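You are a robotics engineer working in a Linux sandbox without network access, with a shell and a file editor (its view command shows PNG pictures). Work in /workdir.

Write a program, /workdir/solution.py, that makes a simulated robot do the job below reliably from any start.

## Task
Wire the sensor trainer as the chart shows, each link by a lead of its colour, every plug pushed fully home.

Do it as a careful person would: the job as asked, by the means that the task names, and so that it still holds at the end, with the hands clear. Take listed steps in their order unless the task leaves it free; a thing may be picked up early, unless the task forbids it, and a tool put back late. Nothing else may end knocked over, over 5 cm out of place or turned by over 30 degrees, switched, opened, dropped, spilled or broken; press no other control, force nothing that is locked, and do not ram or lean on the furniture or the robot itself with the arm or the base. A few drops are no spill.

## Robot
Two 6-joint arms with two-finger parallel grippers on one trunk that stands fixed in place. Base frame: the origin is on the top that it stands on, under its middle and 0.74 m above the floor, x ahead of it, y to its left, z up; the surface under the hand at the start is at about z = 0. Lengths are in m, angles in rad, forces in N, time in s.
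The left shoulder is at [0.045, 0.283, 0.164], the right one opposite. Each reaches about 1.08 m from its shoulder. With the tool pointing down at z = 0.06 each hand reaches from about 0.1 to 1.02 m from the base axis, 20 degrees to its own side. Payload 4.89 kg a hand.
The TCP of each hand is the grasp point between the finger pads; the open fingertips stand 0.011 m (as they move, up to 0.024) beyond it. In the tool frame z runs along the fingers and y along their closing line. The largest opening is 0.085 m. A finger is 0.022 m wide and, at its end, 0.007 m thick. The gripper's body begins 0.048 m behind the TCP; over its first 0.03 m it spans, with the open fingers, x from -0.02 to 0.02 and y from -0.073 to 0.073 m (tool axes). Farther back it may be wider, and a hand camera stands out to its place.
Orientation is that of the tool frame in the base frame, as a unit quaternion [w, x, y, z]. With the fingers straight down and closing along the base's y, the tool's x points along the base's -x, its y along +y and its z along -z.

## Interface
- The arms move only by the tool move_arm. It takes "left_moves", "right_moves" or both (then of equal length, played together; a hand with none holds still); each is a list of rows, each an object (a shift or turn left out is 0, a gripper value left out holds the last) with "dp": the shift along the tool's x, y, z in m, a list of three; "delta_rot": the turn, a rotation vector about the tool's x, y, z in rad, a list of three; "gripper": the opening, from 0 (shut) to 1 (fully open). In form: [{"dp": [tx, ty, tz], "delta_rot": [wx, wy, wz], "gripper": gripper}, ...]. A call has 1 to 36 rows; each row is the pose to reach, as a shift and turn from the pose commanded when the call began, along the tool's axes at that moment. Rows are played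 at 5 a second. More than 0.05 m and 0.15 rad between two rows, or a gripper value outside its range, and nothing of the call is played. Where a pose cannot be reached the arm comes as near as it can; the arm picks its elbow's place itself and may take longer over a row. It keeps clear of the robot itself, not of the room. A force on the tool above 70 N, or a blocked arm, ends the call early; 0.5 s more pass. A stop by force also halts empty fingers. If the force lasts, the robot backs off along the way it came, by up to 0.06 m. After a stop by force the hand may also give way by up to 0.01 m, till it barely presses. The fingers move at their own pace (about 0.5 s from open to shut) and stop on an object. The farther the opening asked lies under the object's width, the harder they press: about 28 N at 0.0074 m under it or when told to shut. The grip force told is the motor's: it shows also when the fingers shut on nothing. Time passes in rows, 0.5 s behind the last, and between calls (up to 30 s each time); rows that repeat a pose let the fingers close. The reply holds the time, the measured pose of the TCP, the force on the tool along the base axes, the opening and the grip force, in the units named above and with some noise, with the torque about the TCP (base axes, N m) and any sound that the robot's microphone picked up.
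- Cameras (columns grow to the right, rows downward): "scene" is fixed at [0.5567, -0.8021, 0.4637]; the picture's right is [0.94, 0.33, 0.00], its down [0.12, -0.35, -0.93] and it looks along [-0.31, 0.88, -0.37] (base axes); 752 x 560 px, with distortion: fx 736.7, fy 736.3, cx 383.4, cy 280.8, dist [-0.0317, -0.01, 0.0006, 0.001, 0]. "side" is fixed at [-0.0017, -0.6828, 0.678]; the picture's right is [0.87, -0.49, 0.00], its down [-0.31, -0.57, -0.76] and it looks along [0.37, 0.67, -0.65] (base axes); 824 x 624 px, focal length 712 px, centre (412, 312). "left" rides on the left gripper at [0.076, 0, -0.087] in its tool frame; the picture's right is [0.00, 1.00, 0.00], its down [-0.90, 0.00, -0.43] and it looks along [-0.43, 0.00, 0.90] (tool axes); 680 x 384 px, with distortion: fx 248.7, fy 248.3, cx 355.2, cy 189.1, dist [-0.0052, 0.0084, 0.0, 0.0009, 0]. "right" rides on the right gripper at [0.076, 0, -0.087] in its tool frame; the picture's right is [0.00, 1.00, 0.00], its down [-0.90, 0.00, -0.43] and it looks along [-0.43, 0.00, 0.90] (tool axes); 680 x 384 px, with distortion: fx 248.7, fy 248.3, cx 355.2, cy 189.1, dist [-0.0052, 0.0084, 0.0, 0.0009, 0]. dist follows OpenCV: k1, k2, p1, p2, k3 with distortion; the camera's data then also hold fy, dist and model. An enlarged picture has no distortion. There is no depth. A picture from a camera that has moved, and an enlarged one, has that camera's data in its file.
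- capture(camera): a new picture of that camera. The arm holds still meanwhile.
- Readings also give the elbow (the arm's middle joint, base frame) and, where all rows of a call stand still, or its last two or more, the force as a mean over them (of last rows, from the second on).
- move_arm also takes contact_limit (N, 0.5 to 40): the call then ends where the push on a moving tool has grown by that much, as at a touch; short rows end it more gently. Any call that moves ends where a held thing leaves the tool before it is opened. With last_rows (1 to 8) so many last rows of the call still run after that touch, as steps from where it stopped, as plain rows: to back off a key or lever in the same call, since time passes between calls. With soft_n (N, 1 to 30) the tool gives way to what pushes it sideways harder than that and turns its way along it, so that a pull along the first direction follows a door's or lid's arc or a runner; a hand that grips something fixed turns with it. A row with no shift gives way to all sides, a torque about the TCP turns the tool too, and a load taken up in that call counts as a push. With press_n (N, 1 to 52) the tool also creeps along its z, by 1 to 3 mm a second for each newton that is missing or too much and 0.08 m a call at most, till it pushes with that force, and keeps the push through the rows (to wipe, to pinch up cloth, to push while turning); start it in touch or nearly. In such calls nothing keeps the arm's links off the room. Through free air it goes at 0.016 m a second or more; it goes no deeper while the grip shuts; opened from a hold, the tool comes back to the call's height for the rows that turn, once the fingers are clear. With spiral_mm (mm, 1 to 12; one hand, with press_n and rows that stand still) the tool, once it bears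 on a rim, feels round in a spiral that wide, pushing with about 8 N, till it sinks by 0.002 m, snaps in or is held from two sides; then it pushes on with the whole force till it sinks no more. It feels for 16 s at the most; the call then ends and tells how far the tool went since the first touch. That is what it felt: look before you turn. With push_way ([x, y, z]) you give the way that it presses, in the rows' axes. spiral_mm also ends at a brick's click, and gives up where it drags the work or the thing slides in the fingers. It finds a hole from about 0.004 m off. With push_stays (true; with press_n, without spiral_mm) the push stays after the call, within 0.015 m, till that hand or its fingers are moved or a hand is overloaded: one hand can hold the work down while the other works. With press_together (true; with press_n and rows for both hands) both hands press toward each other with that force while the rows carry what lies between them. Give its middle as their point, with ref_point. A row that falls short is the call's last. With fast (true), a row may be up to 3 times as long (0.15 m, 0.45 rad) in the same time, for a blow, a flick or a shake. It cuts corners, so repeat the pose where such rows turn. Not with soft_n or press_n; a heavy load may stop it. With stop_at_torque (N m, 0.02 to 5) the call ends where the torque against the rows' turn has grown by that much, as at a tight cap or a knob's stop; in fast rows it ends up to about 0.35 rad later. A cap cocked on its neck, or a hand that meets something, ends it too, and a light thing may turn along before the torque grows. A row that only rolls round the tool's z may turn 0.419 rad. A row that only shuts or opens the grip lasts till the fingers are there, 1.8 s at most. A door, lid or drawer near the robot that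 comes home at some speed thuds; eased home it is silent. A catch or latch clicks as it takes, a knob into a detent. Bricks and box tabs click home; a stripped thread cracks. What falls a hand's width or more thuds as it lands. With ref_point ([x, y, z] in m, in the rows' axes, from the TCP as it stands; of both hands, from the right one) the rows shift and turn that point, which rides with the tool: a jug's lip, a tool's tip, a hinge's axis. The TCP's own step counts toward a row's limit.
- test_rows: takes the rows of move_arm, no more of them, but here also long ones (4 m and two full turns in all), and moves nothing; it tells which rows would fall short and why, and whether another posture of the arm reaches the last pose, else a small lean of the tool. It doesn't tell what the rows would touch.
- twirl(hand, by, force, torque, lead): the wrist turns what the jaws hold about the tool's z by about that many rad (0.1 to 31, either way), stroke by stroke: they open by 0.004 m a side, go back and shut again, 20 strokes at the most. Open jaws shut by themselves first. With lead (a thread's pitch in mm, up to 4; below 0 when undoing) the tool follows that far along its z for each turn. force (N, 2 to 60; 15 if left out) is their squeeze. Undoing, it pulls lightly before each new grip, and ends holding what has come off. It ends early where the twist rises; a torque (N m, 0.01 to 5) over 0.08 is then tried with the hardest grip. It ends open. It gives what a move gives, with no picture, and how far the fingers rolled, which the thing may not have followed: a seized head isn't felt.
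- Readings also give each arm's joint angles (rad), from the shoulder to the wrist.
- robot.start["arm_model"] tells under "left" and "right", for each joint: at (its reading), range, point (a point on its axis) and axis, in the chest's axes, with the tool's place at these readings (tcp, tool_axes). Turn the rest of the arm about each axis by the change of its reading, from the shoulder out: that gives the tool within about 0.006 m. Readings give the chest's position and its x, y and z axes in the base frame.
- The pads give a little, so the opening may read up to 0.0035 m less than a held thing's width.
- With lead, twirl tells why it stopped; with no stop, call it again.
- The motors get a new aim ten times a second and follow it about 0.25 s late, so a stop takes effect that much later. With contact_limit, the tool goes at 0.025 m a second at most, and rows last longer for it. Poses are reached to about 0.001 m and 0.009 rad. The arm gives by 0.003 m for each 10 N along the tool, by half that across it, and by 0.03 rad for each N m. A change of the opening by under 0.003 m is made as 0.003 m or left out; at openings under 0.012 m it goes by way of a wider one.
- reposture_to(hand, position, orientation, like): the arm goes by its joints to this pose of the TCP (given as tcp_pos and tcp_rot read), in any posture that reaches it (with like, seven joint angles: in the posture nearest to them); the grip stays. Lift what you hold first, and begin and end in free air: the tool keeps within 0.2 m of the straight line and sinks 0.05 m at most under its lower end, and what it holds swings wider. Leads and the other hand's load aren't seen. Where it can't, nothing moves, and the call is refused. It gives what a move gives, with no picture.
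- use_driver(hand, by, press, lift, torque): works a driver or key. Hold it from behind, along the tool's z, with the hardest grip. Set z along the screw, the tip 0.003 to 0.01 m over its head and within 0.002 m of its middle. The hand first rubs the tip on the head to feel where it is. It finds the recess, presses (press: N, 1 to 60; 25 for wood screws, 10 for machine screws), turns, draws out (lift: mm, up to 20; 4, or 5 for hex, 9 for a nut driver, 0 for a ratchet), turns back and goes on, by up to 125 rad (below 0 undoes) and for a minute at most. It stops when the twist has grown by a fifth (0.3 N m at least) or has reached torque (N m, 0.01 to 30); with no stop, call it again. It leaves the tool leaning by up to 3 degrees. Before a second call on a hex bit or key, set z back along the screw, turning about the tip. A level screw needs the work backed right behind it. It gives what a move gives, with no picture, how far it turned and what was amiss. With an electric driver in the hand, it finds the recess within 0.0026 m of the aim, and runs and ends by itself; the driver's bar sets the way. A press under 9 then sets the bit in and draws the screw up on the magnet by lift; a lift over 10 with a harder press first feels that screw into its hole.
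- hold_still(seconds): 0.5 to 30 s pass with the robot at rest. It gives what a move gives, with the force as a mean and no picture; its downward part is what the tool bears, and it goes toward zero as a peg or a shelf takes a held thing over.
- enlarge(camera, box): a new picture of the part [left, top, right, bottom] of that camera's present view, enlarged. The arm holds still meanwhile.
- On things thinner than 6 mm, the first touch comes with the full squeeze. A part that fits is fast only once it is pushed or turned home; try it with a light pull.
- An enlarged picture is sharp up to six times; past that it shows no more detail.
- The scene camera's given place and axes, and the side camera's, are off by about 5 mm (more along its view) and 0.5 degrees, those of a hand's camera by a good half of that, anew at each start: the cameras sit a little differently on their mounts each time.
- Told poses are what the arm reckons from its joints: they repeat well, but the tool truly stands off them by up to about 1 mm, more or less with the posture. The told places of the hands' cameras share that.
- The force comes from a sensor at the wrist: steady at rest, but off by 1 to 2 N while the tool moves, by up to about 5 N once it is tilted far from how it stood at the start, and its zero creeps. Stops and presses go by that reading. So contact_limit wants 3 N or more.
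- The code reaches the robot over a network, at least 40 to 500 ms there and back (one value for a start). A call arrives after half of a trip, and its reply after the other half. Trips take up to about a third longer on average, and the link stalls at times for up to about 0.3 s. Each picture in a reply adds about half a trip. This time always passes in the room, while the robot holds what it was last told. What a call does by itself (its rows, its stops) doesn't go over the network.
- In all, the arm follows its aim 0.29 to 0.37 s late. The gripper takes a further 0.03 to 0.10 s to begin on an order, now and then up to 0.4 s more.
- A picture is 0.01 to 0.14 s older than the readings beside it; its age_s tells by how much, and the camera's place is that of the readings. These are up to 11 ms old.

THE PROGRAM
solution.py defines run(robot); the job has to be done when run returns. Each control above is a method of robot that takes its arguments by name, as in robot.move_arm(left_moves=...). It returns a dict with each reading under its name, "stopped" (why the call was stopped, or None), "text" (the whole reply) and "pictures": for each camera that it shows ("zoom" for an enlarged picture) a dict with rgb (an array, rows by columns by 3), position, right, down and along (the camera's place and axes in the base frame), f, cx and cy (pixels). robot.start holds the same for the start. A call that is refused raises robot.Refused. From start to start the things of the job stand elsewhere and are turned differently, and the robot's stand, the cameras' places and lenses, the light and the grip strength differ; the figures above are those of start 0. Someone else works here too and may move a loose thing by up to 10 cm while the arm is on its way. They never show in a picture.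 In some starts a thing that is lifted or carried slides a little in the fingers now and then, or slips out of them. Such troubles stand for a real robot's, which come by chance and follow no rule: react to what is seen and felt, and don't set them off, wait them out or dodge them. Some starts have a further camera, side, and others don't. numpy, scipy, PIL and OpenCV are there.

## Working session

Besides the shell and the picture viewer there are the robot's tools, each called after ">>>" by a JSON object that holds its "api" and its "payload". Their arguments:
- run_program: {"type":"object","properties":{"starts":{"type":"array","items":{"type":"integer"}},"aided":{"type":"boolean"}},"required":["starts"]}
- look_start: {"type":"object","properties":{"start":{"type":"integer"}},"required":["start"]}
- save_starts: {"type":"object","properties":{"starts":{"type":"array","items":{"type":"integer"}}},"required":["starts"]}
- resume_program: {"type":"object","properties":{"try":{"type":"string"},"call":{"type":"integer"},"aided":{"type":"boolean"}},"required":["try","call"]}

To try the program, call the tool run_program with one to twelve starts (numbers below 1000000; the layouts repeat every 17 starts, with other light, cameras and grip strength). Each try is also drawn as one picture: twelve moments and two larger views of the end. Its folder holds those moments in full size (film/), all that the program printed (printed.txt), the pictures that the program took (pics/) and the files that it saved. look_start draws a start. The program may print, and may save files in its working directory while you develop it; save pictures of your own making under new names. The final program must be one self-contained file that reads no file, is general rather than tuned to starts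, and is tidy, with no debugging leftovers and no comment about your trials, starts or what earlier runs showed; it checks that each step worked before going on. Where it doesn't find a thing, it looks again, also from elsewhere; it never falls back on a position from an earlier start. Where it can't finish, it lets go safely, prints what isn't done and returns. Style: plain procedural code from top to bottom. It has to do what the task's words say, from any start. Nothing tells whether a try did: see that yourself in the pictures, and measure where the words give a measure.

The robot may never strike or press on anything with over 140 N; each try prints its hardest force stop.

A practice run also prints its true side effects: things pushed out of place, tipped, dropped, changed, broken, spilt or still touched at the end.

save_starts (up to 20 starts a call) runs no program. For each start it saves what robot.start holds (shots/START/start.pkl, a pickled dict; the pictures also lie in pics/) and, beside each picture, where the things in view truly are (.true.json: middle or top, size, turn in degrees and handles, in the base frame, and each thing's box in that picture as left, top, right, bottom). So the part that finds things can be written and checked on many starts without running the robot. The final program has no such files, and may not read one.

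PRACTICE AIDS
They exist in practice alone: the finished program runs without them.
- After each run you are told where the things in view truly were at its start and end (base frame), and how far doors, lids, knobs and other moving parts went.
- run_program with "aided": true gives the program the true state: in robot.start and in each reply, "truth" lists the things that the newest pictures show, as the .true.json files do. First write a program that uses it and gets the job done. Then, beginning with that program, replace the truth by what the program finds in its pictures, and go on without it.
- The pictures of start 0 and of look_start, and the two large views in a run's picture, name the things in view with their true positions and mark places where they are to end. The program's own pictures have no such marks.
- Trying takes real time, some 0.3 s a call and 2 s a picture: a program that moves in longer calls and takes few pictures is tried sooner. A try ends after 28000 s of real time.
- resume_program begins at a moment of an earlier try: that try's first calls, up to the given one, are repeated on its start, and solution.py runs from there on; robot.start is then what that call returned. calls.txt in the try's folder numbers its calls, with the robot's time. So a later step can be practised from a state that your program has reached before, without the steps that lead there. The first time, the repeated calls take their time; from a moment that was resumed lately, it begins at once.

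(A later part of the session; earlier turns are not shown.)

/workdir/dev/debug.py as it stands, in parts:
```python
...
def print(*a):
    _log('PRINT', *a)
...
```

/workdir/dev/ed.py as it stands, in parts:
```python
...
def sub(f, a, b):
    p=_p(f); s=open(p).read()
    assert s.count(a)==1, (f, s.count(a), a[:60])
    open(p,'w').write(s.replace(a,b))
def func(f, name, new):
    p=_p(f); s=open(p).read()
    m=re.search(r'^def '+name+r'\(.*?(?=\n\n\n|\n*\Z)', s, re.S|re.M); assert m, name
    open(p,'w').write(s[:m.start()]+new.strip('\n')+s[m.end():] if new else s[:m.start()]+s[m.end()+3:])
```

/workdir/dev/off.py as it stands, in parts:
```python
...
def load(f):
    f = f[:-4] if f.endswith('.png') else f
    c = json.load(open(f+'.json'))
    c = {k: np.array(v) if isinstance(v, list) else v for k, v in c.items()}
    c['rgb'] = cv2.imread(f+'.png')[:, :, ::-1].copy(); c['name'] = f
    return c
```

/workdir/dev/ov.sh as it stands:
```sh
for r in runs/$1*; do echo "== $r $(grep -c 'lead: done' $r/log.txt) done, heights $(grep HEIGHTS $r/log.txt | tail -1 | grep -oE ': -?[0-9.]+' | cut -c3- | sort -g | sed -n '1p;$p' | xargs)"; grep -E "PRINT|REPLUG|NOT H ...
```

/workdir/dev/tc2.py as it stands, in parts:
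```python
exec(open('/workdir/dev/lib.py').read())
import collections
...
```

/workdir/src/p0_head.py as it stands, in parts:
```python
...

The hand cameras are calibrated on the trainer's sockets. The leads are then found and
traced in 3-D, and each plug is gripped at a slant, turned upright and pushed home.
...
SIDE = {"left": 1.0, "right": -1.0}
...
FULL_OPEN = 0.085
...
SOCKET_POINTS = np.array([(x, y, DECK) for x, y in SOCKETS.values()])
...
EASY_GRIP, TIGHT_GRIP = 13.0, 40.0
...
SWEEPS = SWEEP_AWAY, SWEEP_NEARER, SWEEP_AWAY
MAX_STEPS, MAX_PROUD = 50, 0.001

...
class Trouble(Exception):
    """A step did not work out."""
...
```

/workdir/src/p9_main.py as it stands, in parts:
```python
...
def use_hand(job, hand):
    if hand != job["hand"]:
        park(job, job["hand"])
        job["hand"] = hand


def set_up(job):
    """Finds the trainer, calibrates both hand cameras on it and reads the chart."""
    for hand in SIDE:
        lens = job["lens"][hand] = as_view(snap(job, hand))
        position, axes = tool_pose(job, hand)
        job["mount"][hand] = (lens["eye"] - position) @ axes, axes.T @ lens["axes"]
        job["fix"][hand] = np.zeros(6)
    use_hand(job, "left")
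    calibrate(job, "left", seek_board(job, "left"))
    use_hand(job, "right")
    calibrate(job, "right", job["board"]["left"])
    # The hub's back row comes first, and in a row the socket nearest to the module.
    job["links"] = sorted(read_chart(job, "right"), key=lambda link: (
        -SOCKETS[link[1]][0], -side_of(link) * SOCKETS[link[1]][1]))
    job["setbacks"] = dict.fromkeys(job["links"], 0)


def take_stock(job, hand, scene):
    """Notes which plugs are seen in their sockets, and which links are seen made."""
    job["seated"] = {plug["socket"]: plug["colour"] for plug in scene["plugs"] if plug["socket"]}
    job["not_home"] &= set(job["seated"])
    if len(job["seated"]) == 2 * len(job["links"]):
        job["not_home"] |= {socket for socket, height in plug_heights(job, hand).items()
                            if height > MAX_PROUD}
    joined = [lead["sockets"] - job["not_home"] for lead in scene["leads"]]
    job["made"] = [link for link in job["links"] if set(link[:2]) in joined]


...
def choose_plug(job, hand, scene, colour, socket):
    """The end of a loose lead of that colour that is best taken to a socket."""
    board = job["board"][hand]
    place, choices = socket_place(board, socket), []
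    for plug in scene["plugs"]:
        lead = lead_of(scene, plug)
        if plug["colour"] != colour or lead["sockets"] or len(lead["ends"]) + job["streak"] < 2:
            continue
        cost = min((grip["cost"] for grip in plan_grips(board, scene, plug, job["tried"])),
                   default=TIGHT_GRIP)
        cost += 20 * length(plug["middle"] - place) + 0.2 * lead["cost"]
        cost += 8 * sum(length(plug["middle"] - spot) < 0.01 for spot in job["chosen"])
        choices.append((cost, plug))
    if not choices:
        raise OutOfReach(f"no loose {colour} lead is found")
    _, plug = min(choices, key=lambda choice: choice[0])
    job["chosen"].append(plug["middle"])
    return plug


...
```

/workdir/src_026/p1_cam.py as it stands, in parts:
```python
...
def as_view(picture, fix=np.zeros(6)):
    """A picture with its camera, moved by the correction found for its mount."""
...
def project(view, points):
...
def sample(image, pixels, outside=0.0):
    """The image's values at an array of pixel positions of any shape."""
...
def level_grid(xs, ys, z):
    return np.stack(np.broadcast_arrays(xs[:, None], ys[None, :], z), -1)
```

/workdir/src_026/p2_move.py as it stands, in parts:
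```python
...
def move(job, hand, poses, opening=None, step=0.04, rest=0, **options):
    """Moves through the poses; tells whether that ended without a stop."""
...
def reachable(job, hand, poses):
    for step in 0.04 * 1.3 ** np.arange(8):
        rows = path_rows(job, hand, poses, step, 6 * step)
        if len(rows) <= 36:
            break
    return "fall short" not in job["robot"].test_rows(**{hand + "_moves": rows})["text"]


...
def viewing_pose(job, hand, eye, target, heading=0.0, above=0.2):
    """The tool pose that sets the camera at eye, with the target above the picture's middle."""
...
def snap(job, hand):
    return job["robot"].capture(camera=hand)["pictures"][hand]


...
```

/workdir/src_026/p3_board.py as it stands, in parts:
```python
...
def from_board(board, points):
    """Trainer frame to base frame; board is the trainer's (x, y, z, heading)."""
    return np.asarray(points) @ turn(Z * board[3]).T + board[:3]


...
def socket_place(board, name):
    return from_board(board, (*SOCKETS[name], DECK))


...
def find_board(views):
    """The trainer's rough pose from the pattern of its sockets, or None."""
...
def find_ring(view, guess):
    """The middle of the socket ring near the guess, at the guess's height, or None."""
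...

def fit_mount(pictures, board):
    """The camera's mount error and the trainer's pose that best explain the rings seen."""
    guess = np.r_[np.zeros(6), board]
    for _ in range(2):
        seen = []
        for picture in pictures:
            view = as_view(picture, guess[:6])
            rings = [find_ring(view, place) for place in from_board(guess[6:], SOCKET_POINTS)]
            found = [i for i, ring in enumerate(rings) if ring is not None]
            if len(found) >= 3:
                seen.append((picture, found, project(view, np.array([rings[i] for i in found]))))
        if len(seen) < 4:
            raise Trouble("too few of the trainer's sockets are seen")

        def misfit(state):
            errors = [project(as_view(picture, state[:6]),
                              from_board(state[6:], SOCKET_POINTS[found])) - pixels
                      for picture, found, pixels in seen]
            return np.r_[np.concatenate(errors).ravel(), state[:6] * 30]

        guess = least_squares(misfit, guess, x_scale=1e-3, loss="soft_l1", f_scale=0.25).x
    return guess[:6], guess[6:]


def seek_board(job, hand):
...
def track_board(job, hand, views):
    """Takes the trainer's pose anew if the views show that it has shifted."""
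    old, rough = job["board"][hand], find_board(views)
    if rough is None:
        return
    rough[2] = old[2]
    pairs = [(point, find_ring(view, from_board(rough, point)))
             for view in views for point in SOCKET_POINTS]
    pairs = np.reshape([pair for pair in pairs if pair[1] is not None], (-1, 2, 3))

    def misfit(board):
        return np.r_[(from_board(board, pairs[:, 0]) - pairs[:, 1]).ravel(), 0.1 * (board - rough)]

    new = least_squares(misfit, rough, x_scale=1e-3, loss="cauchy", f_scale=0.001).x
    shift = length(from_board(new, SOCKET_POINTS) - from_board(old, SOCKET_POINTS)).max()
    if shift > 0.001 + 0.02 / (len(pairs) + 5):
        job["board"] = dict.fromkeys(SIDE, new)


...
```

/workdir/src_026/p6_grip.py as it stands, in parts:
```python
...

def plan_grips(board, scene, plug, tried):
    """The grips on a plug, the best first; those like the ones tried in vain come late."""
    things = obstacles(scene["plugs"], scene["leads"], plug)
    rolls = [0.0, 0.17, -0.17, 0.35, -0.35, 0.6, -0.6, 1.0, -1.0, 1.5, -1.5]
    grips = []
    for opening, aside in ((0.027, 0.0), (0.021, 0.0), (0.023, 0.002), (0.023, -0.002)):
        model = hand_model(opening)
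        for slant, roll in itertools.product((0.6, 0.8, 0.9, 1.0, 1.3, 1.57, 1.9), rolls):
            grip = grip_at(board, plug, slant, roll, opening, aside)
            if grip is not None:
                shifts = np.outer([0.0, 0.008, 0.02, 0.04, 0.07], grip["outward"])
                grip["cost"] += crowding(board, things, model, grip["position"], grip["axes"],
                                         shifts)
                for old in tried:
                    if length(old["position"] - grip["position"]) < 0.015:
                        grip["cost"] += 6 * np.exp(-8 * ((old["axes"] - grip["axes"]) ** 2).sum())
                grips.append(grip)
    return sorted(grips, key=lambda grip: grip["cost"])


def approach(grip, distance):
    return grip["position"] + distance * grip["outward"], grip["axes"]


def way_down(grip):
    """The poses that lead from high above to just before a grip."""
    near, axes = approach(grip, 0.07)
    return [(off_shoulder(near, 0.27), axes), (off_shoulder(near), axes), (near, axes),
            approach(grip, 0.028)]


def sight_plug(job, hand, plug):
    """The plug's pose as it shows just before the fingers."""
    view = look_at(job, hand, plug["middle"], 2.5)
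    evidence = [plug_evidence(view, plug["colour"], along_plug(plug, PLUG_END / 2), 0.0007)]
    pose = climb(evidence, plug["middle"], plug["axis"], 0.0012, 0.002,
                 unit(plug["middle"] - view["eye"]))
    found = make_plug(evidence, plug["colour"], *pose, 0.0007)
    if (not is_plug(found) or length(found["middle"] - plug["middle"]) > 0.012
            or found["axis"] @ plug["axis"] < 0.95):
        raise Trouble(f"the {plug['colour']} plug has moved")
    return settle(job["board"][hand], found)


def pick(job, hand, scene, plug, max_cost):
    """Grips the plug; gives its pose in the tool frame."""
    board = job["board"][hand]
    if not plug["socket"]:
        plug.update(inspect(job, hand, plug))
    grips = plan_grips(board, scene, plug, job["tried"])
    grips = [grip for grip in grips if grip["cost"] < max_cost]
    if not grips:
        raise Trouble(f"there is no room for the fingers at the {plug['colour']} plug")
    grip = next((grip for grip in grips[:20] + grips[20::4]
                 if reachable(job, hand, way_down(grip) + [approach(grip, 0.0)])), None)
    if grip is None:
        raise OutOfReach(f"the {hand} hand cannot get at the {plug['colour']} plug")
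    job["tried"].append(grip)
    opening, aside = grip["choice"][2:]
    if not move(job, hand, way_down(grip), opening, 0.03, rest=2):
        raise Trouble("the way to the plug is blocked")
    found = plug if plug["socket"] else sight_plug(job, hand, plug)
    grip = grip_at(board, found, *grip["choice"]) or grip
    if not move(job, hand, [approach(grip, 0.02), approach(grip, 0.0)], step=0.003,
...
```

```bash
cd /workdir && grep -H "BOARD MOVED" runs/02[16]_start*/log.txt | cut -c1-150; grep -E "PRINT|HOME|CONNECT|SURVEY" runs/026_start63/log.txt | cut -c1-140 | head -70; bash dev/ov.sh 026 | cut -c1-200 | head -70
```

```text
runs/021_start48/log.txt:[460 1179s] PRINT BOARD MOVED [1.1, -0.1, -0.0, 3.7]
runs/026_start63/log.txt:[46 76s] PRINT BOARD MOVED [-1.3, 0.5, 0.0, 0.4]
runs/026_start63/log.txt:[283 688s] PRINT BOARD MOVED [2.8, 0.2, -0.0, -1.4]
[46 76s] PRINT BOARD MOVED [-1.3, 0.5, 0.0, 0.4]
[46 76s] SURVEY 1 right
[46 76s] CONNECT SUPPLY 
[72 150s]   HOME depth 12.6 xy [1.1, -0.0] F [0.0, -0.2, 7.3]
[88 181s] SURVEY 2 right
[88 181s] CONNECT 24 V 
[106 243s]   HOME depth 11.4 xy [0.5, -0.6] F [-1.2, -0.2, 5.9]
[122 273s] SURVEY 3 right
[122 273s] CONNECT BUZZER 
[147 348s]   HOME depth 11.6 xy [1.5, 0.1] F [-0.1, 0.9, 4.5]
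[163 378s] SURVEY 4 right
[163 378s] CONNECT OUT 2 
[181 432s]   HOME depth 11.4 xy [0.5, -0.3] F [-0.5, -3.1, 5.3]
[197 462s] SURVEY 5 right
[197 462s] CONNECT LAMP 
[219 533s]   HOME depth 14.6 xy [1.0, -0.5] F [2.3, -1.9, 5.5]
[235 563s] SURVEY 6 right
[235 563s] CONNECT OUT 1 
[254 621s]   HOME depth 14.1 xy [1.9, -0.7] F [-1.6, 0.8, 3.4]
[270 651s] SURVEY 7 right
[283 688s] PRINT BOARD MOVED [2.8, 0.2, -0.0, -1.4]
[283 688s] SURVEY 8 left
[283 688s] CONNECT METAL 
[304 757s]   HOME depth 11.4 xy [0.4, -0.4] F [-6.1, -1.3, 6.3]
[320 787s] SURVEY 9 left
[320 787s] CONNECT IN 1 
[338 848s]   HOME depth 11.3 xy [-0.5, -0.9] F [-3.3, -0.3, 7.8]
[354 878s] SURVEY 10 left
[354 878s] CONNECT LIMIT 
[375 951s]   HOME depth 11.0 xy [0.1, -0.0] F [-3.0, 0.2, 8.6]
[391 980s] SURVEY 11 left
[391 980s] CONNECT IN 2 
[409 1048s]   HOME depth 11.3 xy [-0.4, -1.2] F [-4.5, -4.4, 8.0]
[425 1078s] SURVEY 12 left
[425 1078s] CONNECT LIGHT 
[446 1161s]   HOME depth 11.7 xy [-0.4, -0.7] F [-5.9, -1.5, 8.3]
[462 1191s] SURVEY 13 left
[462 1191s] CONNECT IN 3 
[480 1256s]   HOME depth 11.1 xy [-0.6, -0.5] F [-3.3, -0.1, 8.0]
[496 1286s] SURVEY 14 left
[527 1340s] PRINT SUPPLY to 24 V by a red lead: done
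[527 1340s] PRINT BUZZER to OUT 2 by a blue lead: done
[527 1340s] PRINT LAMP to OUT 1 by a blue lead: done
[527 1340s] PRINT METAL to IN 1 by a yellow lead: done
[527 1340s] PRINT LIMIT to IN 2 by a yellow lead: done
[527 1340s] PRINT LIGHT to IN 3 by a yellow lead: done
== runs/026_start51 6 done, heights -0.4 0.4
[250 630s]   NOT HOME depth 13.1 xy [0.0, -1.0] F [2.6, -3.2, 16.6]
[441 1132s]    >> heard: thud | stopped in row 6 (left hand): the held thing left the tool [254.4, 33.8, 85.8]
[441 1132s] PRINT LIGHT to IN 3: the plug is not between the fingers.
== runs/026_start52 0 done, heights 
[35 60s]    >> right hand out of reach (row 4: the arm would meet the other arm; short by 0.016 m and 0.052 rad) [344.3, 90.4, 328
[40 65s] PRINT The trainer is not wired: the chart cannot be read.
== runs/026_start53 6 done, heights -0.3 0.4
[230 612s] PRINT LAMP to OUT 1: there is no room for the fingers at the blue plug.
[246 655s] PRINT LAMP to OUT 1: there is no room for the fingers at the blue plug.
[258 672s] CONNECT LAMP REPLUG
[448 1259s]    >> left hand out of reach (row 6: joint 3 at its end (1 is at the shoulder); short by 0.024 m and 0.035 rad) [373.2
== runs/026_start57 6 done, heights -0.5 0.8
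[327 980s] PRINT METAL to IN 1: the plug has to be gripped anew.
[415 1274s]    >> left hand out of reach (row 5: joint 3 at its end (1 is at the shoulder); short by 0.003 m and 0.0 rad) [397.1, 
[418 1277s] PRINT LIMIT to IN 2: there is no room for the fingers at the yellow plug.
[431 1330s]    >> left hand out of reach (row 6: joint 3 at its end (1 is at the shoulder); short by 0.005 m and 0.0 rad) [396.3, 
[434 1334s] PRINT LIMIT to IN 2: there is no room for the fingers at the yellow plug.
[446 1354s] CONNECT LIMIT REPLUG
[560 1744s] PRINT LIGHT to IN 3: the left hand cannot get at the yellow plug.
[580 1802s] PRINT LIGHT to IN 3: the left hand cannot get at the yellow plug.
[592 1824s] CONNECT LIGHT REPLUG
== runs/026_start59 6 done, heights -0.7 0.8
== runs/026_start61 6 done, heights -0.2 0.4
[161 431s] PRINT BUZZER to OUT 2: there is no room for the fingers at the blue plug.
[177 477s] PRINT BUZZER to OUT 2: there is no room for the fingers at the blue plug.
[189 495s] CONNECT BUZZER REPLUG
== runs/026_start62 6 done, heights -0.4 0.2
== runs/026_start63 6 done, heights -0.4 0.4
[46 76s] PRINT BOARD MOVED [-1.3, 0.5, 0.0, 0.4]
[283 688s] PRINT BOARD MOVED [2.8, 0.2, -0.0, -1.4]
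== runs/026_start64 6 done, heights -0.6 0.6
[56 115s]    >> stopped in row 6 (right hand): the held thing left the tool [143.3, -182.3, 85.5]
[56 115s] PRINT SUPPLY to 24 V: the plug is not between the fingers.
[98 175s] PRINT SUPPLY to 24 V: the right hand cannot get at the red plug.
[112 217s]    >> left hand out of reach (row 7: joint 3 at its end (1 is at the shoulder); short by 0.006 m and 0.017 rad) [310.1,
[137 220s] PRINT SUPPLY to 24 V: the left hand cannot get at the red plug.
[176 271s] PRINT SUPPLY to 24 V: the right hand cannot get at the red plug.
[190 312s]    >> left hand out of reach (row 7: joint 3 at its end (1 is at the shoulder); short by 0.01 m and 0.035 rad) [310.2, 
[215 315s] PRINT SUPPLY to 24 V: the left hand cannot get at the red plug.
[254 366s] PRINT SUPPLY to 24 V: the right hand cannot get at the red plug.
[293 414s] PRINT SUPPLY to 24 V: the left hand cannot get at the red plug.
[430 774s] PRINT BUZZER to OUT 2: the plug has to be gripped anew.
[815 1744s]   NOT HOME depth 11.8 xy [-0.2, -0.3] F [0.4, -0.7, 3.2]
== runs/026_start65 6 done, heights -0.4 0.4
[169 446s]    >> stopped in row 10 (right hand): the held thing left the tool [435.7, -5.2, 85.4]
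[170 449s] PRINT BUZZER to OUT 2: the plug is not between the fingers.
[187 507s]    >> right hand out of reach (row 7: joint 3 at its end (1 is at the shoulder); short by 0.005 m and 0.0 rad) [487.1, 
[379 988s] PRINT METAL to IN 1: the plug has to be gripped anew.
== runs/026_start66 6 done, heights -0.6 0.5
[337 965s]   NOT HOME depth 11.8 xy [-0.2, -0.0] F [1.9, 0.3, 9.2]
== runs/026_start67 6 done, heights -0.1 0.4
[464 1217s]    >> left hand out of reach (row 5: joint 3 at its end (1 is at the shoulder); short by 0.028 m and 0.052 rad) [385.7
[467 1220s] PRINT LIGHT to IN 3: there is no room for the fingers at the yellow plug.
[480 1268s]    >> left hand out of reach (row 3: joint 3 at its end (1 is at the shoulder); short by 0.005 m and 0.017 rad) [371.6
[483 1272s] PRINT LIGHT to IN 3: there is no room for the fingers at the yellow plug.
[495 1288s] CONNECT LIGHT REPLUG
```

```bash
cd /workdir && cat dev/ed.py && python3 - <<'E'
import sys; sys.path.insert(0,'/workdir/dev')
from ed import *
sub('src/p3_board.py','''    if shift > 0.001 + 0.02 / (len(pairs) + 5):
        job["board"] = dict.fromkeys(SIDE, new)
''','''    if shift > 0.0015 + 0.02 / (len(pairs) + 5):
        job["board"] = {name: board + new - old for name, board in job["board"].items()}
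''')
E
cat > dev/tr.py <<'E'
import json,sys
exec(open('/workdir/dev/lib.py').read())
from PIL import Image
def pic(f):
    d=json.load(open(f)); d['rgb']=np.array(Image.open(f[:-4]+'png').convert('RGB')); return d
_ls=least_squares; last=[0]
def least_squares(*a,**k):
    last[0]=_ls(*a,**k); return last[0]
for r in sorted(glob.glob('/workdir/runs/02[16]_start*')):
    fs=sorted(glob.glob(r+'/pics/*.json'),key=lambda f:int(os.path.basename(f).split('_')[0]))
    fs=[f for f in fs if 2<int(os.path.basename(f).split('_')[0])<60]
    o=[];B=[]
    for h in SIDE:
        ps=[pic(f) for f in fs if f.endswith(h+'.json')]
        ps=ps[1:7] if h=='left' else ps[:6]
        fix,board=fit_mount(ps,find_board([as_view(ps[0])])); e=np.abs(last[0].fun); B.append(board)
        o.append(f"n={len(e)//2-3} p50 {np.median(e):.2f} p90 {np.percentile(e,90):.2f}")
    print(r[14:],o,np.round((B[0]-B[1])*1000,1))
E
python3 dev/tr.py
```

```text
import re
def _p(f):
    if not f.endswith('.py'): f+='.py'
    return '/workdir/'+(f if '/' in f else 'src/'+f)
def sub(f, a, b):
    p=_p(f); s=open(p).read()
    assert s.count(a)==1, (f, s.count(a), a[:60])
    open(p,'w').write(s.replace(a,b))
def func(f, name, new):
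    p=_p(f); s=open(p).read()
    m=re.search(r'^def '+name+r'\(.*?(?=\n\n\n|\n*\Z)', s, re.S|re.M); assert m, name
    open(p,'w').write(s[:m.start()]+new.strip('\n')+s[m.end():] if new else s[:m.start()]+s[m.end()+3:])
021_start35 ['n=68 p50 0.07 p90 0.18', 'n=69 p50 0.07 p90 0.22'] [ 2.8 -0.   0.3  0.4]
021_start36 ['n=69 p50 0.09 p90 0.22', 'n=69 p50 0.07 p90 0.22'] [ 1.4 -2.5  0.2 -0.2]
021_start37 ['n=69 p50 0.06 p90 0.21', 'n=69 p50 0.10 p90 0.26'] [-0.5 -2.1  0.6  1.2]
021_start38 ['n=69 p50 0.07 p90 0.21', 'n=69 p50 0.10 p90 0.24'] [ 2.   0.5 -0.2 -0.2]
021_start39 ['n=68 p50 0.13 p90 0.41', 'n=69 p50 0.13 p90 0.29'] [ 1.7 -0.2 -0.1 -1.4]
021_start41 ['n=69 p50 0.09 p90 0.20', 'n=69 p50 0.08 p90 0.18'] [ 1.9 -0.9  0.8  1.2]
021_start43 ['n=66 p50 0.06 p90 0.19', 'n=64 p50 0.11 p90 0.25'] [ 0.3  2.  -0.5 -1. ]
021_start44 ['n=69 p50 0.06 p90 0.19', 'n=69 p50 0.07 p90 0.23'] [-2.2 -1.2 -0.1 -0.1]
021_start45 ['n=68 p50 0.11 p90 0.28', 'n=66 p50 0.11 p90 0.26'] [ 2.4 -1.6 -0.4 -0.6]
021_start47 ['n=68 p50 0.20 p90 0.50', 'n=68 p50 0.15 p90 0.45'] [ 1.3  2.   0.8 -0.3]
021_start48 ['n=69 p50 0.08 p90 0.32', 'n=69 p50 0.13 p90 0.34'] [ 2.3  0.6 -0.4 -0.1]
021_start49 ['n=67 p50 0.14 p90 0.35', 'n=67 p50 0.14 p90 0.27'] [ 2.3 -1.2 -0.1  0.4]
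026_start51 ['n=69 p50 0.13 p90 0.38', 'n=69 p50 0.14 p90 0.42'] [-0.   1.5 -0.1 -0.7]
026_start52 ['n=68 p50 0.07 p90 0.19', 'n=68 p50 0.08 p90 0.18'] [ 1.   2.   0.  -0.5]
026_start53 ['n=69 p50 0.10 p90 0.26', 'n=69 p50 0.16 p90 0.35'] [ 0.9 -1.1 -0.2  0.6]
026_start57 ['n=65 p50 0.06 p90 0.18', 'n=67 p50 0.09 p90 0.25'] [-0.8  1.6 -0.   0.8]
026_start59 ['n=69 p50 0.10 p90 0.29', 'n=69 p50 0.08 p90 0.24'] [-1.7 -0.4  0.2  0.4]
026_start61 ['n=69 p50 0.07 p90 0.18', 'n=69 p50 0.08 p90 0.23'] [ 0.5  2.  -0.1 -0.6]
026_start62 ['n=69 p50 0.08 p90 0.23', 'n=69 p50 0.10 p90 0.29'] [ 2.  -0.9  0.6  0.1]
026_start63 ['n=69 p50 0.08 p90 0.18', 'n=69 p50 0.16 p90 0.54'] [ 1.5  0.2 -0.3 -1.1]
026_start64 ['n=69 p50 0.08 p90 0.18', 'n=69 p50 0.11 p90 0.24'] [-1.2  0.4 -0.1  0.6]
026_start65 ['n=69 p50 0.11 p90 0.26', 'n=69 p50 0.06 p90 0.17'] [ 1.9 -0.8 -0.3  0.4]
026_start66 ['n=67 p50 0.08 p90 0.29', 'n=68 p50 0.07 p90 0.20'] [-1.7 -0.9  0.3  0.9]
026_start67 ['n=69 p50 0.08 p90 0.24', 'n=69 p50 0.09 p90 0.24'] [ 2.9 -0.2  0.2  1.2]
```

```bash
cd /workdir && python3 - <<'E'
import sys; sys.path.insert(0,'/workdir/dev')
from ed import *
func('p3_board','fit_mount','''
def fit_mount(pictures, board):
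    """The camera's mount error and the trainer's pose that explain the rings seen, or None."""
    guess = np.r_[np.zeros(6), board]
    for _ in range(2):
        seen = []
        for picture in pictures:
            view = as_view(picture, guess[:6])
            rings = [find_ring(view, place) for place in from_board(guess[6:], SOCKET_POINTS)]
            found = [i for i, ring in enumerate(rings) if ring is not None]
            if len(found) >= 3:
                seen.append((picture, found, project(view, np.array([rings[i] for i in found]))))
        if len(seen) < 4:
            return None

        def misfit(state):
            errors = [project(as_view(picture, state[:6]),
                              from_board(state[6:], SOCKET_POINTS[found])) - pixels
                      for picture, found, pixels in seen]
            return np.r_[np.concatenate(errors).ravel(), state[:6] * 30]

        guess = least_squares(misfit, guess, x_scale=1e-3, loss="soft_l1", f_scale=0.25).x
    return (guess[:6], guess[6:]) if np.percentile(np.abs(misfit(guess)), 90) < 1.5 else None
''')
func('p3_board','calibrate','''
def calibrate(job, hand):
    """Looks at the sockets from all round; tells whether the camera and the trainer are fitted."""
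    board, pictures = seek_board(job, hand), []
    for eye, heading in (((0.0, 0.0, 0.29), 0.0), ((-0.06, 0.13, 0.27), 0.5),
                         ((-0.20, 0.08, 0.19), 0.0), ((-0.20, -0.08, 0.19), 0.0),
                         ((-0.06, -0.13, 0.27), -0.5), ((-0.09, 0.0, 0.27), -0.9 * SIDE[hand])):
        pose = viewing_pose(job, hand, from_board(board, eye), socket_place(board, "IN 2"),
                            board[3] + heading, above=0.1)
        move(job, hand, [pose], FULL_OPEN, rest=2)
        pictures.append(snap(job, hand))
    fit = fit_mount(pictures, board)
    if fit is None:
        return False
    job["fix"][hand], job["board"][hand] = fit
    table = level_grid(np.arange(-0.16, -0.06, 0.005), np.arange(-0.25, 0.25, 0.005), 0.0)
    shades = sample(pictures[0]["rgb"], project(as_view(pictures[0]), from_board(board, table)))
    job["grey"][hand] = np.median(shades, (0, 1))
    return True
''')
sub('p9_main','''        job["fix"][hand] = np.zeros(6)
    use_hand(job, "left")
    calibrate(job, "left", seek_board(job, "left"))
    use_hand(job, "right")
    calibrate(job, "right", job["board"]["left"])
''','''        job["fix"][hand] = np.zeros(6)
    for hand in SIDE:
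        use_hand(job, hand)
        if not any(calibrate(job, hand) for _ in range(3)):
            raise Trouble("the trainer's sockets are not made out")
''')
sub('p6_grip','''    return sorted(grips, key=lambda grip: grip["cost"])
''','''    return sorted((grip for grip in grips if grip["cost"] < max_cost),
                  key=lambda grip: grip["cost"])
''')
sub('p6_grip','def plan_grips(board, scene, plug, tried):','def plan_grips(board, scene, plug, tried, max_cost):')
sub('p6_grip','''def sight_plug(''','''def reachable_grip(job, hand, grips):
    """The first of the grips that the hand can get to, or None."""
    return next((grip for grip in grips[:20] + grips[20::4]
                 if reachable(job, hand, way_down(grip) + [approach(grip, 0.0)])), None)


def sight_plug(''')
sub('p6_grip','''    grips = plan_grips(board, scene, plug, job["tried"])
    grips = [grip for grip in grips if grip["cost"] < max_cost]
''','''    grips = plan_grips(board, scene, plug, job["tried"], max_cost)
''')
sub('p6_grip','''    grip = next((grip for grip in grips[:20] + grips[20::4]
                 if reachable(job, hand, way_down(grip) + [approach(grip, 0.0)])), None)
    if grip is None:''','''    grip = reachable_grip(job, hand, grips)
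    if grip is None:''')
sub('p9_main','''        cost = min((grip["cost"] for grip in plan_grips(board, scene, plug, job["tried"])),
                   default=TIGHT_GRIP)
''','''        grip = reachable_grip(job, hand, plan_grips(board, scene, plug, job["tried"], TIGHT_GRIP))
        cost = grip["cost"] if grip else 2 * TIGHT_GRIP
''')
sub('p0_head','MAX_STEPS, MAX_PROUD = 50, 0.001','MAX_STEPS, MAX_PROUD = 50, 0.0011')
E
cat src/p4_leads.py; cat build.sh; grep HEIGHTS runs/02[345]*/log.txt | cut -c1-260
```

```text
# ---------------------------------------------------------------- seeing the leads

def add_colours(view, grey):
    """Adds a brightness map and a map for each lead colour, balanced on the table's grey."""
    image = cv2.GaussianBlur(view["rgb"].astype(np.float32), (0, 0), 0.6) / np.float32(grey)
    hue, _, value = cv2.split(cv2.cvtColor(image, cv2.COLOR_RGB2HSV))
    strength = np.clip(((value - image.min(2)) / (value + 0.12) - 0.1) / 0.5, 0, 1)
    for colour, (middle, width) in HUES.items():
        off = np.abs((hue - middle + 180) % 360 - 180)
        view[colour] = strength * np.clip(2 - off / width, 0, 1)
    view["value"] = value
    return view


def open_part(job, hand, view):
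    """The part of a view that neither the fingers nor the arm's shoulder hide."""
    position, axes = tool_pose(job, hand)
    parts = hand_parts(job["reading"][hand + "_gripper_width"])[:9]
    solids = list(part_corners(parts).reshape(9, -1, 3) @ axes.T + position)
    arm = job["robot"].start["arm_model"][hand]
    pivot, joint = np.array(arm["point"][:2]) + job["reading"]["chest position"]
    swing = turn(np.array(arm["axis"][0])
                 * (job["reading"][hand + "_joint angles"][0] - arm["at"][0]))
    ball = SHOULDER_RADIUS * unit(list(itertools.product((-1, 0, 1), repeat=3)))
    shoulder = np.r_[pivot + ball, pivot + 1.2 * swing @ (joint - pivot) + ball]
    if ((shoulder - view["eye"]) @ view["axes"][:, 2]).min() > 0.01:
        solids.append(shoulder)
    mask = np.ones(view["rgb"].shape[:2], np.float32)
    for solid in solids:
        cv2.fillConvexPoly(mask, cv2.convexHull(project(view, solid).round().astype(np.int32)), 0)
    return cv2.erode(mask, np.ones((5, 5)))


def pixel_rays(view, pixels):
    plain = dict(view, eye=np.zeros(3), axes=np.eye(3))
    rays = np.concatenate([(pixels - view["centre"]) / view["f"], pixels[..., :1] * 0 + 1], -1)
    for _ in range(3):
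        rays[..., :2] += (pixels - project(plain, rays)) / view["f"]
    return unit(rays @ view["axes"].T)


def body_candidates(views, colour):
    """Points that show as a thick spot of the colour from all sides."""
    blurred = [cv2.GaussianBlur(view[colour], (0, 0), 0.009 * view["f"][0]) for view in views]
    found = []
    for view in views:
        depth = cv2.distanceTransform((view[colour] > 0.5).astype(np.uint8), cv2.DIST_L2, 5)
        smooth = cv2.GaussianBlur(depth, (0, 0), 1.0)
        rows, columns = np.nonzero((smooth >= cv2.dilate(smooth, np.ones((5, 5)))) & (depth > 2))
        rays = pixel_rays(view, np.column_stack([columns, rows]).astype(float))
        reach = (np.arange(0.006, 0.17, 0.002) - view["eye"][2]) / np.minimum(rays[:, 2:], -0.1)
        points = view["eye"] + rays[:, None] * reach[..., None]
        radius = (depth[rows, columns] * (rays @ view["axes"][:, 2]))[:, None] * reach / view["f"][0]
        seen = np.array([sample(other["open"], project(other, points)) for other in views])
        spot = np.array([sample(b, project(other, points)) for other, b in zip(views, blurred)])
        score = (seen * spot).sum(0) / (seen.sum(0) + 0.5)
        score *= (radius > 0.0045) & (radius < 0.0125) & (seen.sum(0) > 1.5)
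        found += [(s.max(), p[s.argmax()]) for s, p in zip(score, points) if s.max() > 0.55]
    kept = []
    for _, point in sorted(found, key=lambda item: -item[0]):
        if all(length(point - other) > 0.009 for other in kept):
            kept.append(point)
    return kept


def plug_cover(eye, rays, middle, axis, soft):
    """How far a plug's nose, collar and coloured part show along each ray.

    middle is the middle of its body; axis points to its tip, and may be a stack of trials.
    """
    offset = eye - middle
    cosine = axis @ rays.T
    sine = np.sqrt(np.maximum(1 - cosine ** 2, 1e-6))
    aside = np.abs(np.cross(offset, axis) @ rays.T) / sine
    ahead = ((axis @ offset)[..., None] - cosine * (rays @ offset)) / sine

    def piece(start, end, radius):
        bulge = np.sqrt(np.maximum(radius ** 2 - aside ** 2, 0)) * np.abs(cosine)
        within = (end - start) / 2 * sine + bulge
        within -= np.abs(ahead - (BODY_MIDDLE - (start + end) / 2) * sine)
        return np.clip(0.5 + (radius - aside) / soft, 0, 1) * np.clip(0.5 + within / soft, 0, 1)

    nose, collar = piece(0.0, NOSE_END, NOSE_RADIUS), piece(NOSE_END, COLLAR_END, BODY_RADIUS)
    body = np.minimum(piece(COLLAR_END, BODY_END, BODY_RADIUS)
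                      + piece(BODY_END, PLUG_END, BOOT_RADIUS), 1)
    facing = cosine < 0
    return (np.where(facing, nose, nose * (1 - collar) * (1 - body)),
            np.where(facing, collar * (1 - nose), collar * (1 - body)),
            np.where(facing, body * (1 - collar), body))


def plug_evidence(view, colour, centre, pitch):
    """Rays round a point, with what speaks for a nose, a collar and a body along each."""
    first, second = normals(unit(centre - view["eye"]))
    span = np.arange(-0.033, 0.033, pitch)
    points = centre + span[:, None, None] * first + span[None, :, None] * second
    pixels = project(view, points)
    seen, tint = sample(view["open"], pixels), sample(view[colour], pixels)
    value = sample(view["value"], pixels, 1.0)
    size = int(0.016 / pitch) | 1
    around = cv2.morphologyEx(np.minimum(value, 1.2), cv2.MORPH_CLOSE,
                              cv2.getStructuringElement(cv2.MORPH_ELLIPSE, (size, size)))
    dark = np.clip((0.62 - (value + 0.05) / (around + 0.05)) / 0.25, -1, 1)
    dark *= np.clip(around / 0.5, 0, 1)
    weights = np.array([dark - tint, 0.2 - 1.2 * tint, 2 * tint - 1]) * seen * pitch ** 2
    inside = np.hypot(span[:, None], span) < 0.033
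    return (view["eye"], unit(points[inside] - view["eye"]), weights[:, inside],
            seen[inside] * pitch ** 2)


def plug_score(evidence, middle, axis, soft):
    return sum(sum(part @ weight for part, weight
                   in zip(plug_cover(eye, rays, middle, axis, soft), weights))
               for eye, rays, weights, _ in evidence)


def climb(evidence, middle, axis, soft, step, sight=None):
    """Improves a plug's pose by ever smaller steps; with a line of sight, only across that."""
    best = plug_score(evidence, middle, axis, soft)
    while step > soft / 12:
        ways = normals(axis) if sight is None else [unit(np.cross(axis, sight))]
        trials = [(way, 0 * way) for way in (axis, *ways)]
        trials += [(-0.3 * way, way / 0.02) for way in ways]
        start = best
        for (shift, swing), size in itertools.product(trials, (step, -step)):
            trial = middle + shift * size, unit(axis + swing * size)
            score = plug_score(evidence, *trial, soft)
            if score > best:
                best, (middle, axis) = score, trial
        if best <= start + 1e-8:
            step /= 2
    return middle, axis


def make_plug(evidence, colour, middle, axis, soft):
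    """A plug with its likeness: the mean evidence for its nose, collar and body."""
    total, area = np.zeros(3), np.full(3, 2e-5)
    for eye, rays, weights, seen in evidence:
        cover = np.array(plug_cover(eye, rays, middle, axis, soft))
        total += (cover * weights).sum(1)
        area += cover @ seen
    return {"colour": colour, "middle": middle, "axis": axis, "socket": None,
            "likeness": total / area}


def along_plug(plug, from_tip):
    return plug["middle"] + np.multiply.outer(BODY_MIDDLE - from_tip, plug["axis"])


def fit_plug(views, colour, middle):
    evidence = [plug_evidence(view, colour, middle, 0.002) for view in views]
    index = np.arange(240) + 0.5
    height, angle = 1 - index / 120, index * np.pi * (3 - np.sqrt(5))
    ring = np.sqrt(1 - height ** 2)
    axes = np.column_stack([ring * np.cos(angle), ring * np.sin(angle), height])
    axis = axes[plug_score(evidence, middle, axes, 0.003).argmax()]
    evidence = [plug_evidence(view, colour, middle + 0.006 * axis, 0.0013) for view in views]
    return make_plug(evidence, colour, *climb(evidence, middle, axis, 0.0025, 0.002), 0.001)


def cable_maps(views, colour):
    """For each view, how unlike the middle of a cable of that colour each pixel is."""
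    maps = []
    for view in views:
        off = cv2.distanceTransform((view[colour] < 0.3).astype(np.uint8), cv2.DIST_L2, 5)
        smooth = cv2.GaussianBlur(view[colour], (0, 0), 0.7)
        crest = smooth / (cv2.dilate(smooth, np.ones((5, 5))) + 0.05)
        maps.append(0.6 * np.minimum(off * 100 / view["f"][0], 1) + 0.4 * (1 - crest))
    return maps


def cable_cost(views, maps, points):
    pixels = [project(view, points) for view in views]
    seen = np.array([sample(view["open"], p) for view, p in zip(views, pixels)])
    cost = seen * np.array([sample(image, p) for image, p in zip(maps, pixels)])
    return (cost.sum(0) - 0.4 * cost.max(0) + 0.15) / (np.maximum(seen.sum(0) - 0.4, 0) + 0.3)


def trace_cable(views, maps, plug, others):
    """Follows the cable from a plug; gives the best way to each other plug, with its cost."""
    angles = np.r_[0, np.arange(6) * np.pi / 3, np.arange(8) * np.pi / 4]
    bends = np.r_[0, [0.2] * 6, [0.46] * 8]
    places, ways, costs = along_plug(plug, PLUG_END)[None], -plug["axis"][None], np.zeros(1)
    paths = places[:, None]
    best = [(np.inf, None)] * len(others)
    for count in range(1, int(1.12 * CABLE_LENGTH / TRACE_STEP)):
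        first, second = normals(ways)
        aside = np.cos(angles)[:, None] * first[:, None] + np.sin(angles)[:, None] * second[:, None]
        ways = (np.cos(bends)[:, None] * ways[:, None] + np.sin(bends)[:, None] * aside)
        parents = np.repeat(np.arange(len(places)), len(bends))
        ends = places[parents] + TRACE_STEP * ways.reshape(-1, 3)
        ends[:, 2] = np.maximum(ends[:, 2], CABLE_RADIUS)
        ways = unit(ends - places[parents])
        places = places[parents] + TRACE_STEP * ways
        costs = (costs[:, None] + 1.2 * bends ** 2).ravel() + cable_cost(views, maps, places)
        order = costs.argsort()
        cells = np.c_[places[order] / 0.003, ways[order] * 2].round() @ 512.0 ** np.r_[2, 3, 4, 0, 0.5, 1]
        keep = order[np.sort(np.unique(cells, return_index=True)[1])[:700]]
        places, ways, costs = places[keep], ways[keep], costs[keep]
        paths = np.concatenate([paths[parents[keep]], places[:, None]], 1)
        stretch = count * TRACE_STEP / CABLE_LENGTH
        for index, other in enumerate(others if stretch > 0.5 else []):
            total = (costs / stretch + length(places - along_plug(other, PLUG_END)) / 0.003
                     + 3 * (1 - ways @ other["axis"]) + 60 * max(abs(stretch - 1) - 0.02, 0))
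            if total.min() < best[index][0]:
                best[index] = (total.min(), paths[total.argmin()])
    return best


#!/bin/bash
cd /workdir; cat $(ls src/p*.py | LC_ALL=C sort) > solution.py
[ "$1" = final ] || cat dev/debug.py >> solution.py
python3 -m py_compile solution.py; rm -rf __pycache__; wc -l solution.py
runs/024_start35/log.txt:[48 2696s] HEIGHTS {'SUPPLY': 0.0, '24 V': -0.3, 'BUZZER': -0.2, 'OUT 2': -0.2, 'LAMP': -0.2, 'OUT 1': 0.0, 'METAL': 0.0, 'IN 1': 0.6, 'LIMIT': 1.0, 'IN 2': 0.0, 'LIGHT': 2.3, 'IN 3': -0.1}
runs/024_start35/log.txt:[91 2769s] HEIGHTS {'SUPPLY': 0.2, '24 V': -0.3, 'BUZZER': 0.0, 'OUT 2': -0.1, 'LAMP': 0.0, 'OUT 1': 0.0, 'METAL': -0.1, 'IN 1': 0.6, 'LIMIT': 1.0, 'IN 2': 0.1, 'LIGHT': 2.1, 'IN 3': 0.0}
runs/024_start35/log.txt:[149 2874s] HEIGHTS {'SUPPLY': 0.2, '24 V': -0.2, 'BUZZER': 0.0, 'OUT 2': -0.1, 'LAMP': 0.0, 'OUT 1': 0.0, 'METAL': -0.1, 'IN 1': 0.7, 'IN 2': 0.1, 'LIGHT': 2.1, 'IN 3': 0.0, 'LIMIT': -0.2}
runs/024_start35/log.txt:[216 2983s] HEIGHTS {'SUPPLY': 0.2, '24 V': -0.1, 'BUZZER': 0.0, 'OUT 2': -0.1, 'LAMP': 0.0, 'OUT 1': -0.2, 'METAL': 0.0, 'IN 1': 0.6, 'IN 2': 0.1, 'IN 3': 0.0, 'LIMIT': -0.2, 'LIGHT': -0.1}
```

```bash
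cd /workdir && grep -H HEIGHTS runs/026*/log.txt | sed "s/runs.026_start//; s/.log.txt.*HEIGHTS//; s/'//g" | cut -c1-260; ls runs/026_start57 | head -30 | tr '\n' ' '; grep -E "PRINT|HOME|CONNECT|nudge|>>" runs/024_start35/log.txt | cut -c1-170 | head -40
```

```text
51 {SUPPLY: -0.4, 24 V: -0.1, BUZZER: 0.1, OUT 2: 0.1, LAMP: 0.0, OUT 1: 0.0, METAL: 0.4, IN 1: 0.0, LIMIT: 0.0, IN 2: -0.2, LIGHT: 0.0, IN 3: -0.2}
53 {SUPPLY: -0.3, 24 V: -0.3, BUZZER: 0.2, OUT 2: -0.2, LAMP: 0.1, OUT 1: 0.0, METAL: 0.1, IN 1: -0.2, LIMIT: 0.2, IN 2: 0.4, LIGHT: 0.0, IN 3: -0.3}
57 {SUPPLY: -0.1, 24 V: 0.1, BUZZER: 0.5, OUT 2: -0.2, LAMP: 0.1, OUT 1: 0.0, METAL: 0.0, IN 1: 0.0, LIMIT: 0.8, IN 2: -0.2, LIGHT: 0.8, IN 3: -0.5}
59 {SUPPLY: 0.2, 24 V: 0.8, BUZZER: 0.7, OUT 2: 0.2, LAMP: 0.2, OUT 1: 0.0, METAL: -0.1, IN 1: -0.2, LIMIT: -0.1, IN 2: -0.7, LIGHT: -0.4, IN 3: -0.2}
61 {SUPPLY: -0.1, 24 V: 0.0, BUZZER: 0.4, OUT 2: 0.1, LAMP: 0.1, OUT 1: 0.0, METAL: 0.2, IN 1: -0.1, LIMIT: 0.1, IN 2: -0.2, LIGHT: 0.0, IN 3: -0.2}
62 {SUPPLY: -0.4, 24 V: 0.1, BUZZER: 0.1, OUT 2: -0.2, LAMP: -0.2, OUT 1: -0.4, METAL: 0.1, IN 1: 0.2, LIMIT: 0.1, IN 2: -0.1, LIGHT: 0.2, IN 3: -0.1}
63 {SUPPLY: 0.0, 24 V: 0.0, BUZZER: 0.4, OUT 2: -0.1, LAMP: 0.0, OUT 1: -0.2, METAL: 0.3, IN 1: 0.0, LIMIT: 0.3, IN 2: -0.4, LIGHT: -0.4, IN 3: 0.3}
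64 {SUPPLY: -0.3, 24 V: 0.7, BUZZER: 0.4, OUT 2: 0.1, LAMP: -0.0, OUT 1: 0.2, METAL: -0.0, IN 1: -0.3, LIMIT: 0.3, IN 2: 1.1, LIGHT: -0.0, IN 3: -0.7}
64 {SUPPLY: -0.2, 24 V: 0.6, BUZZER: 0.4, OUT 2: 0.0, LAMP: 0.0, OUT 1: 0.0, METAL: -0.2, IN 1: -0.5, LIMIT: 0.0, IN 2: 0.1, LIGHT: -0.2, IN 3: -0.6}
65 {SUPPLY: 0.1, 24 V: 0.0, BUZZER: 0.4, OUT 2: -0.3, LAMP: 0.0, OUT 1: -0.3, METAL: -0.2, IN 1: -0.4, LIMIT: 0.3, IN 2: -0.2, LIGHT: 0.4, IN 3: -0.0}
66 {SUPPLY: 0.2, 24 V: 0.3, BUZZER: 0.5, OUT 2: -0.1, LAMP: 0.2, OUT 1: 0.0, METAL: 0.0, IN 1: -0.1, LIMIT: -0.4, IN 2: -0.4, LIGHT: -0.6, IN 3: -0.3}
67 {SUPPLY: -0.1, 24 V: 0.0, BUZZER: 0.4, OUT 2: 0.0, LAMP: 0.0, OUT 1: -0.0, METAL: -0.0, IN 1: 0.3, LIMIT: -0.1, IN 2: -0.1, LIGHT: -0.0, IN 3: 0.3}
calls.txt film film.png held0063.pkl held0097.pkl held0134.pkl held0168.pkl held0205.pkl held0239.pkl held0293.pkl held0356.pkl held0393.pkl held0460.pkl held0494.pkl held0531.pkl held0620.pkl held0654.pkl log.txt pics printed.txt solution.py sv01.jpg sv01.pkl sv02.jpg sv02.pkl sv03.jpg sv03.pkl sv04.jpg sv04.pkl sv05.jpg [4 2621s]    >> stopped in row 4 (right hand): the force on the tool changed by as much as was asked [387.8, 150.0, 111.0]
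[6 2626s]    >> stopped in row 5 (right hand): the force on the tool changed by as much as was asked [378.9, 158.8, 108.9]
[8 2632s]    >> stopped in row 5 (right hand): the force on the tool changed by as much as was asked [379.5, 158.5, 109.0]
[91 2769s] CONNECT LIMIT REPLUG
[96 2785s]    nudge -7.0 went [-0.4, 0.1, -1.2] dF [-1.0, -0.5, 16.2] T [-0.05, -0.44, -0.05]
[97 2787s]    nudge -4.0 went [0.3, -0.2, -0.6] dF [1.2, 0.0, 9.1] T [-0.04, -0.63, -0.04]
[98 2789s]   NOT HOME depth 12.5 xy [0.8, -0.5] F [-1.4, 0.2, 5.4]
[99 2791s]    >> heard: pop [364.1, 156.2, 129.4]
[105 2804s]    nudge -7.0 went [-0.2, -0.1, -5.2] dF [-0.2, -3.3, 4.5] T [-0.16, -0.39, -0.08]
[106 2807s]    >> heard: snap [364.3, 157.0, 70.4]
[106 2807s]    nudge -15.4 went [-0.6, -0.1, -8.9] dF [-0.4, 4.5, 18.5] T [-0.01, -0.52, -0.06]
[107 2808s]   HOME depth 11.3 xy [0.7, -0.4] F [-1.3, 0.4, 8.9]
[149 2874s] CONNECT LIGHT REPLUG
[159 2892s]    nudge -7.0 went [-0.7, 0.1, -2.3] dF [-1.2, 1.8, 14.1] T [0.12, -0.4, -0.03]
[160 2894s]    nudge -4.0 went [-0.3, 0.1, -0.3] dF [-0.1, 0.1, 12.6] T [0.16, -0.49, -0.03]
[161 2896s]   NOT HOME depth 13.3 xy [-0.2, -0.1] F [2.6, 1.6, 4.2]
[162 2898s]    >> heard: pop [364.3, 209.4, 129.0]
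[172 2912s]    nudge -7.0 went [0.5, -0.3, -4.9] dF [0.7, 0.5, 5.0] T [0.01, -0.34, -0.08]
[173 2915s]    >> heard: snap [363.8, 210.4, 70.2]
[173 2915s]    nudge -15.3 went [-0.5, 0.2, -8.7] dF [-1.9, 0.3, 21.8] T [0.15, -0.52, -0.06]
[174 2916s]   HOME depth 11.1 xy [0.2, -0.1] F [-0.4, -2.4, 7.4]
```

```bash
cd /workdir && python3 - <<'E'
import sys; sys.path.insert(0,'/workdir/dev')
from ed import *
sub('p0_head','MAX_STEPS, MAX_PROUD = 50, 0.0011','MAX_STEPS, MAX_PROUD = 50, 0.001')
sub('p9_main','if height > MAX_PROUD}','if height > MAX_PROUD * (1.5 if socket in job["pressed"] else 1)}')
E
./build.sh; rm -rf src_027; cp -r src src_027; df -h /workdir | tail -1
```

```text
1622 solution.py
/dev/vda        252G   13G   69G  16% /
```

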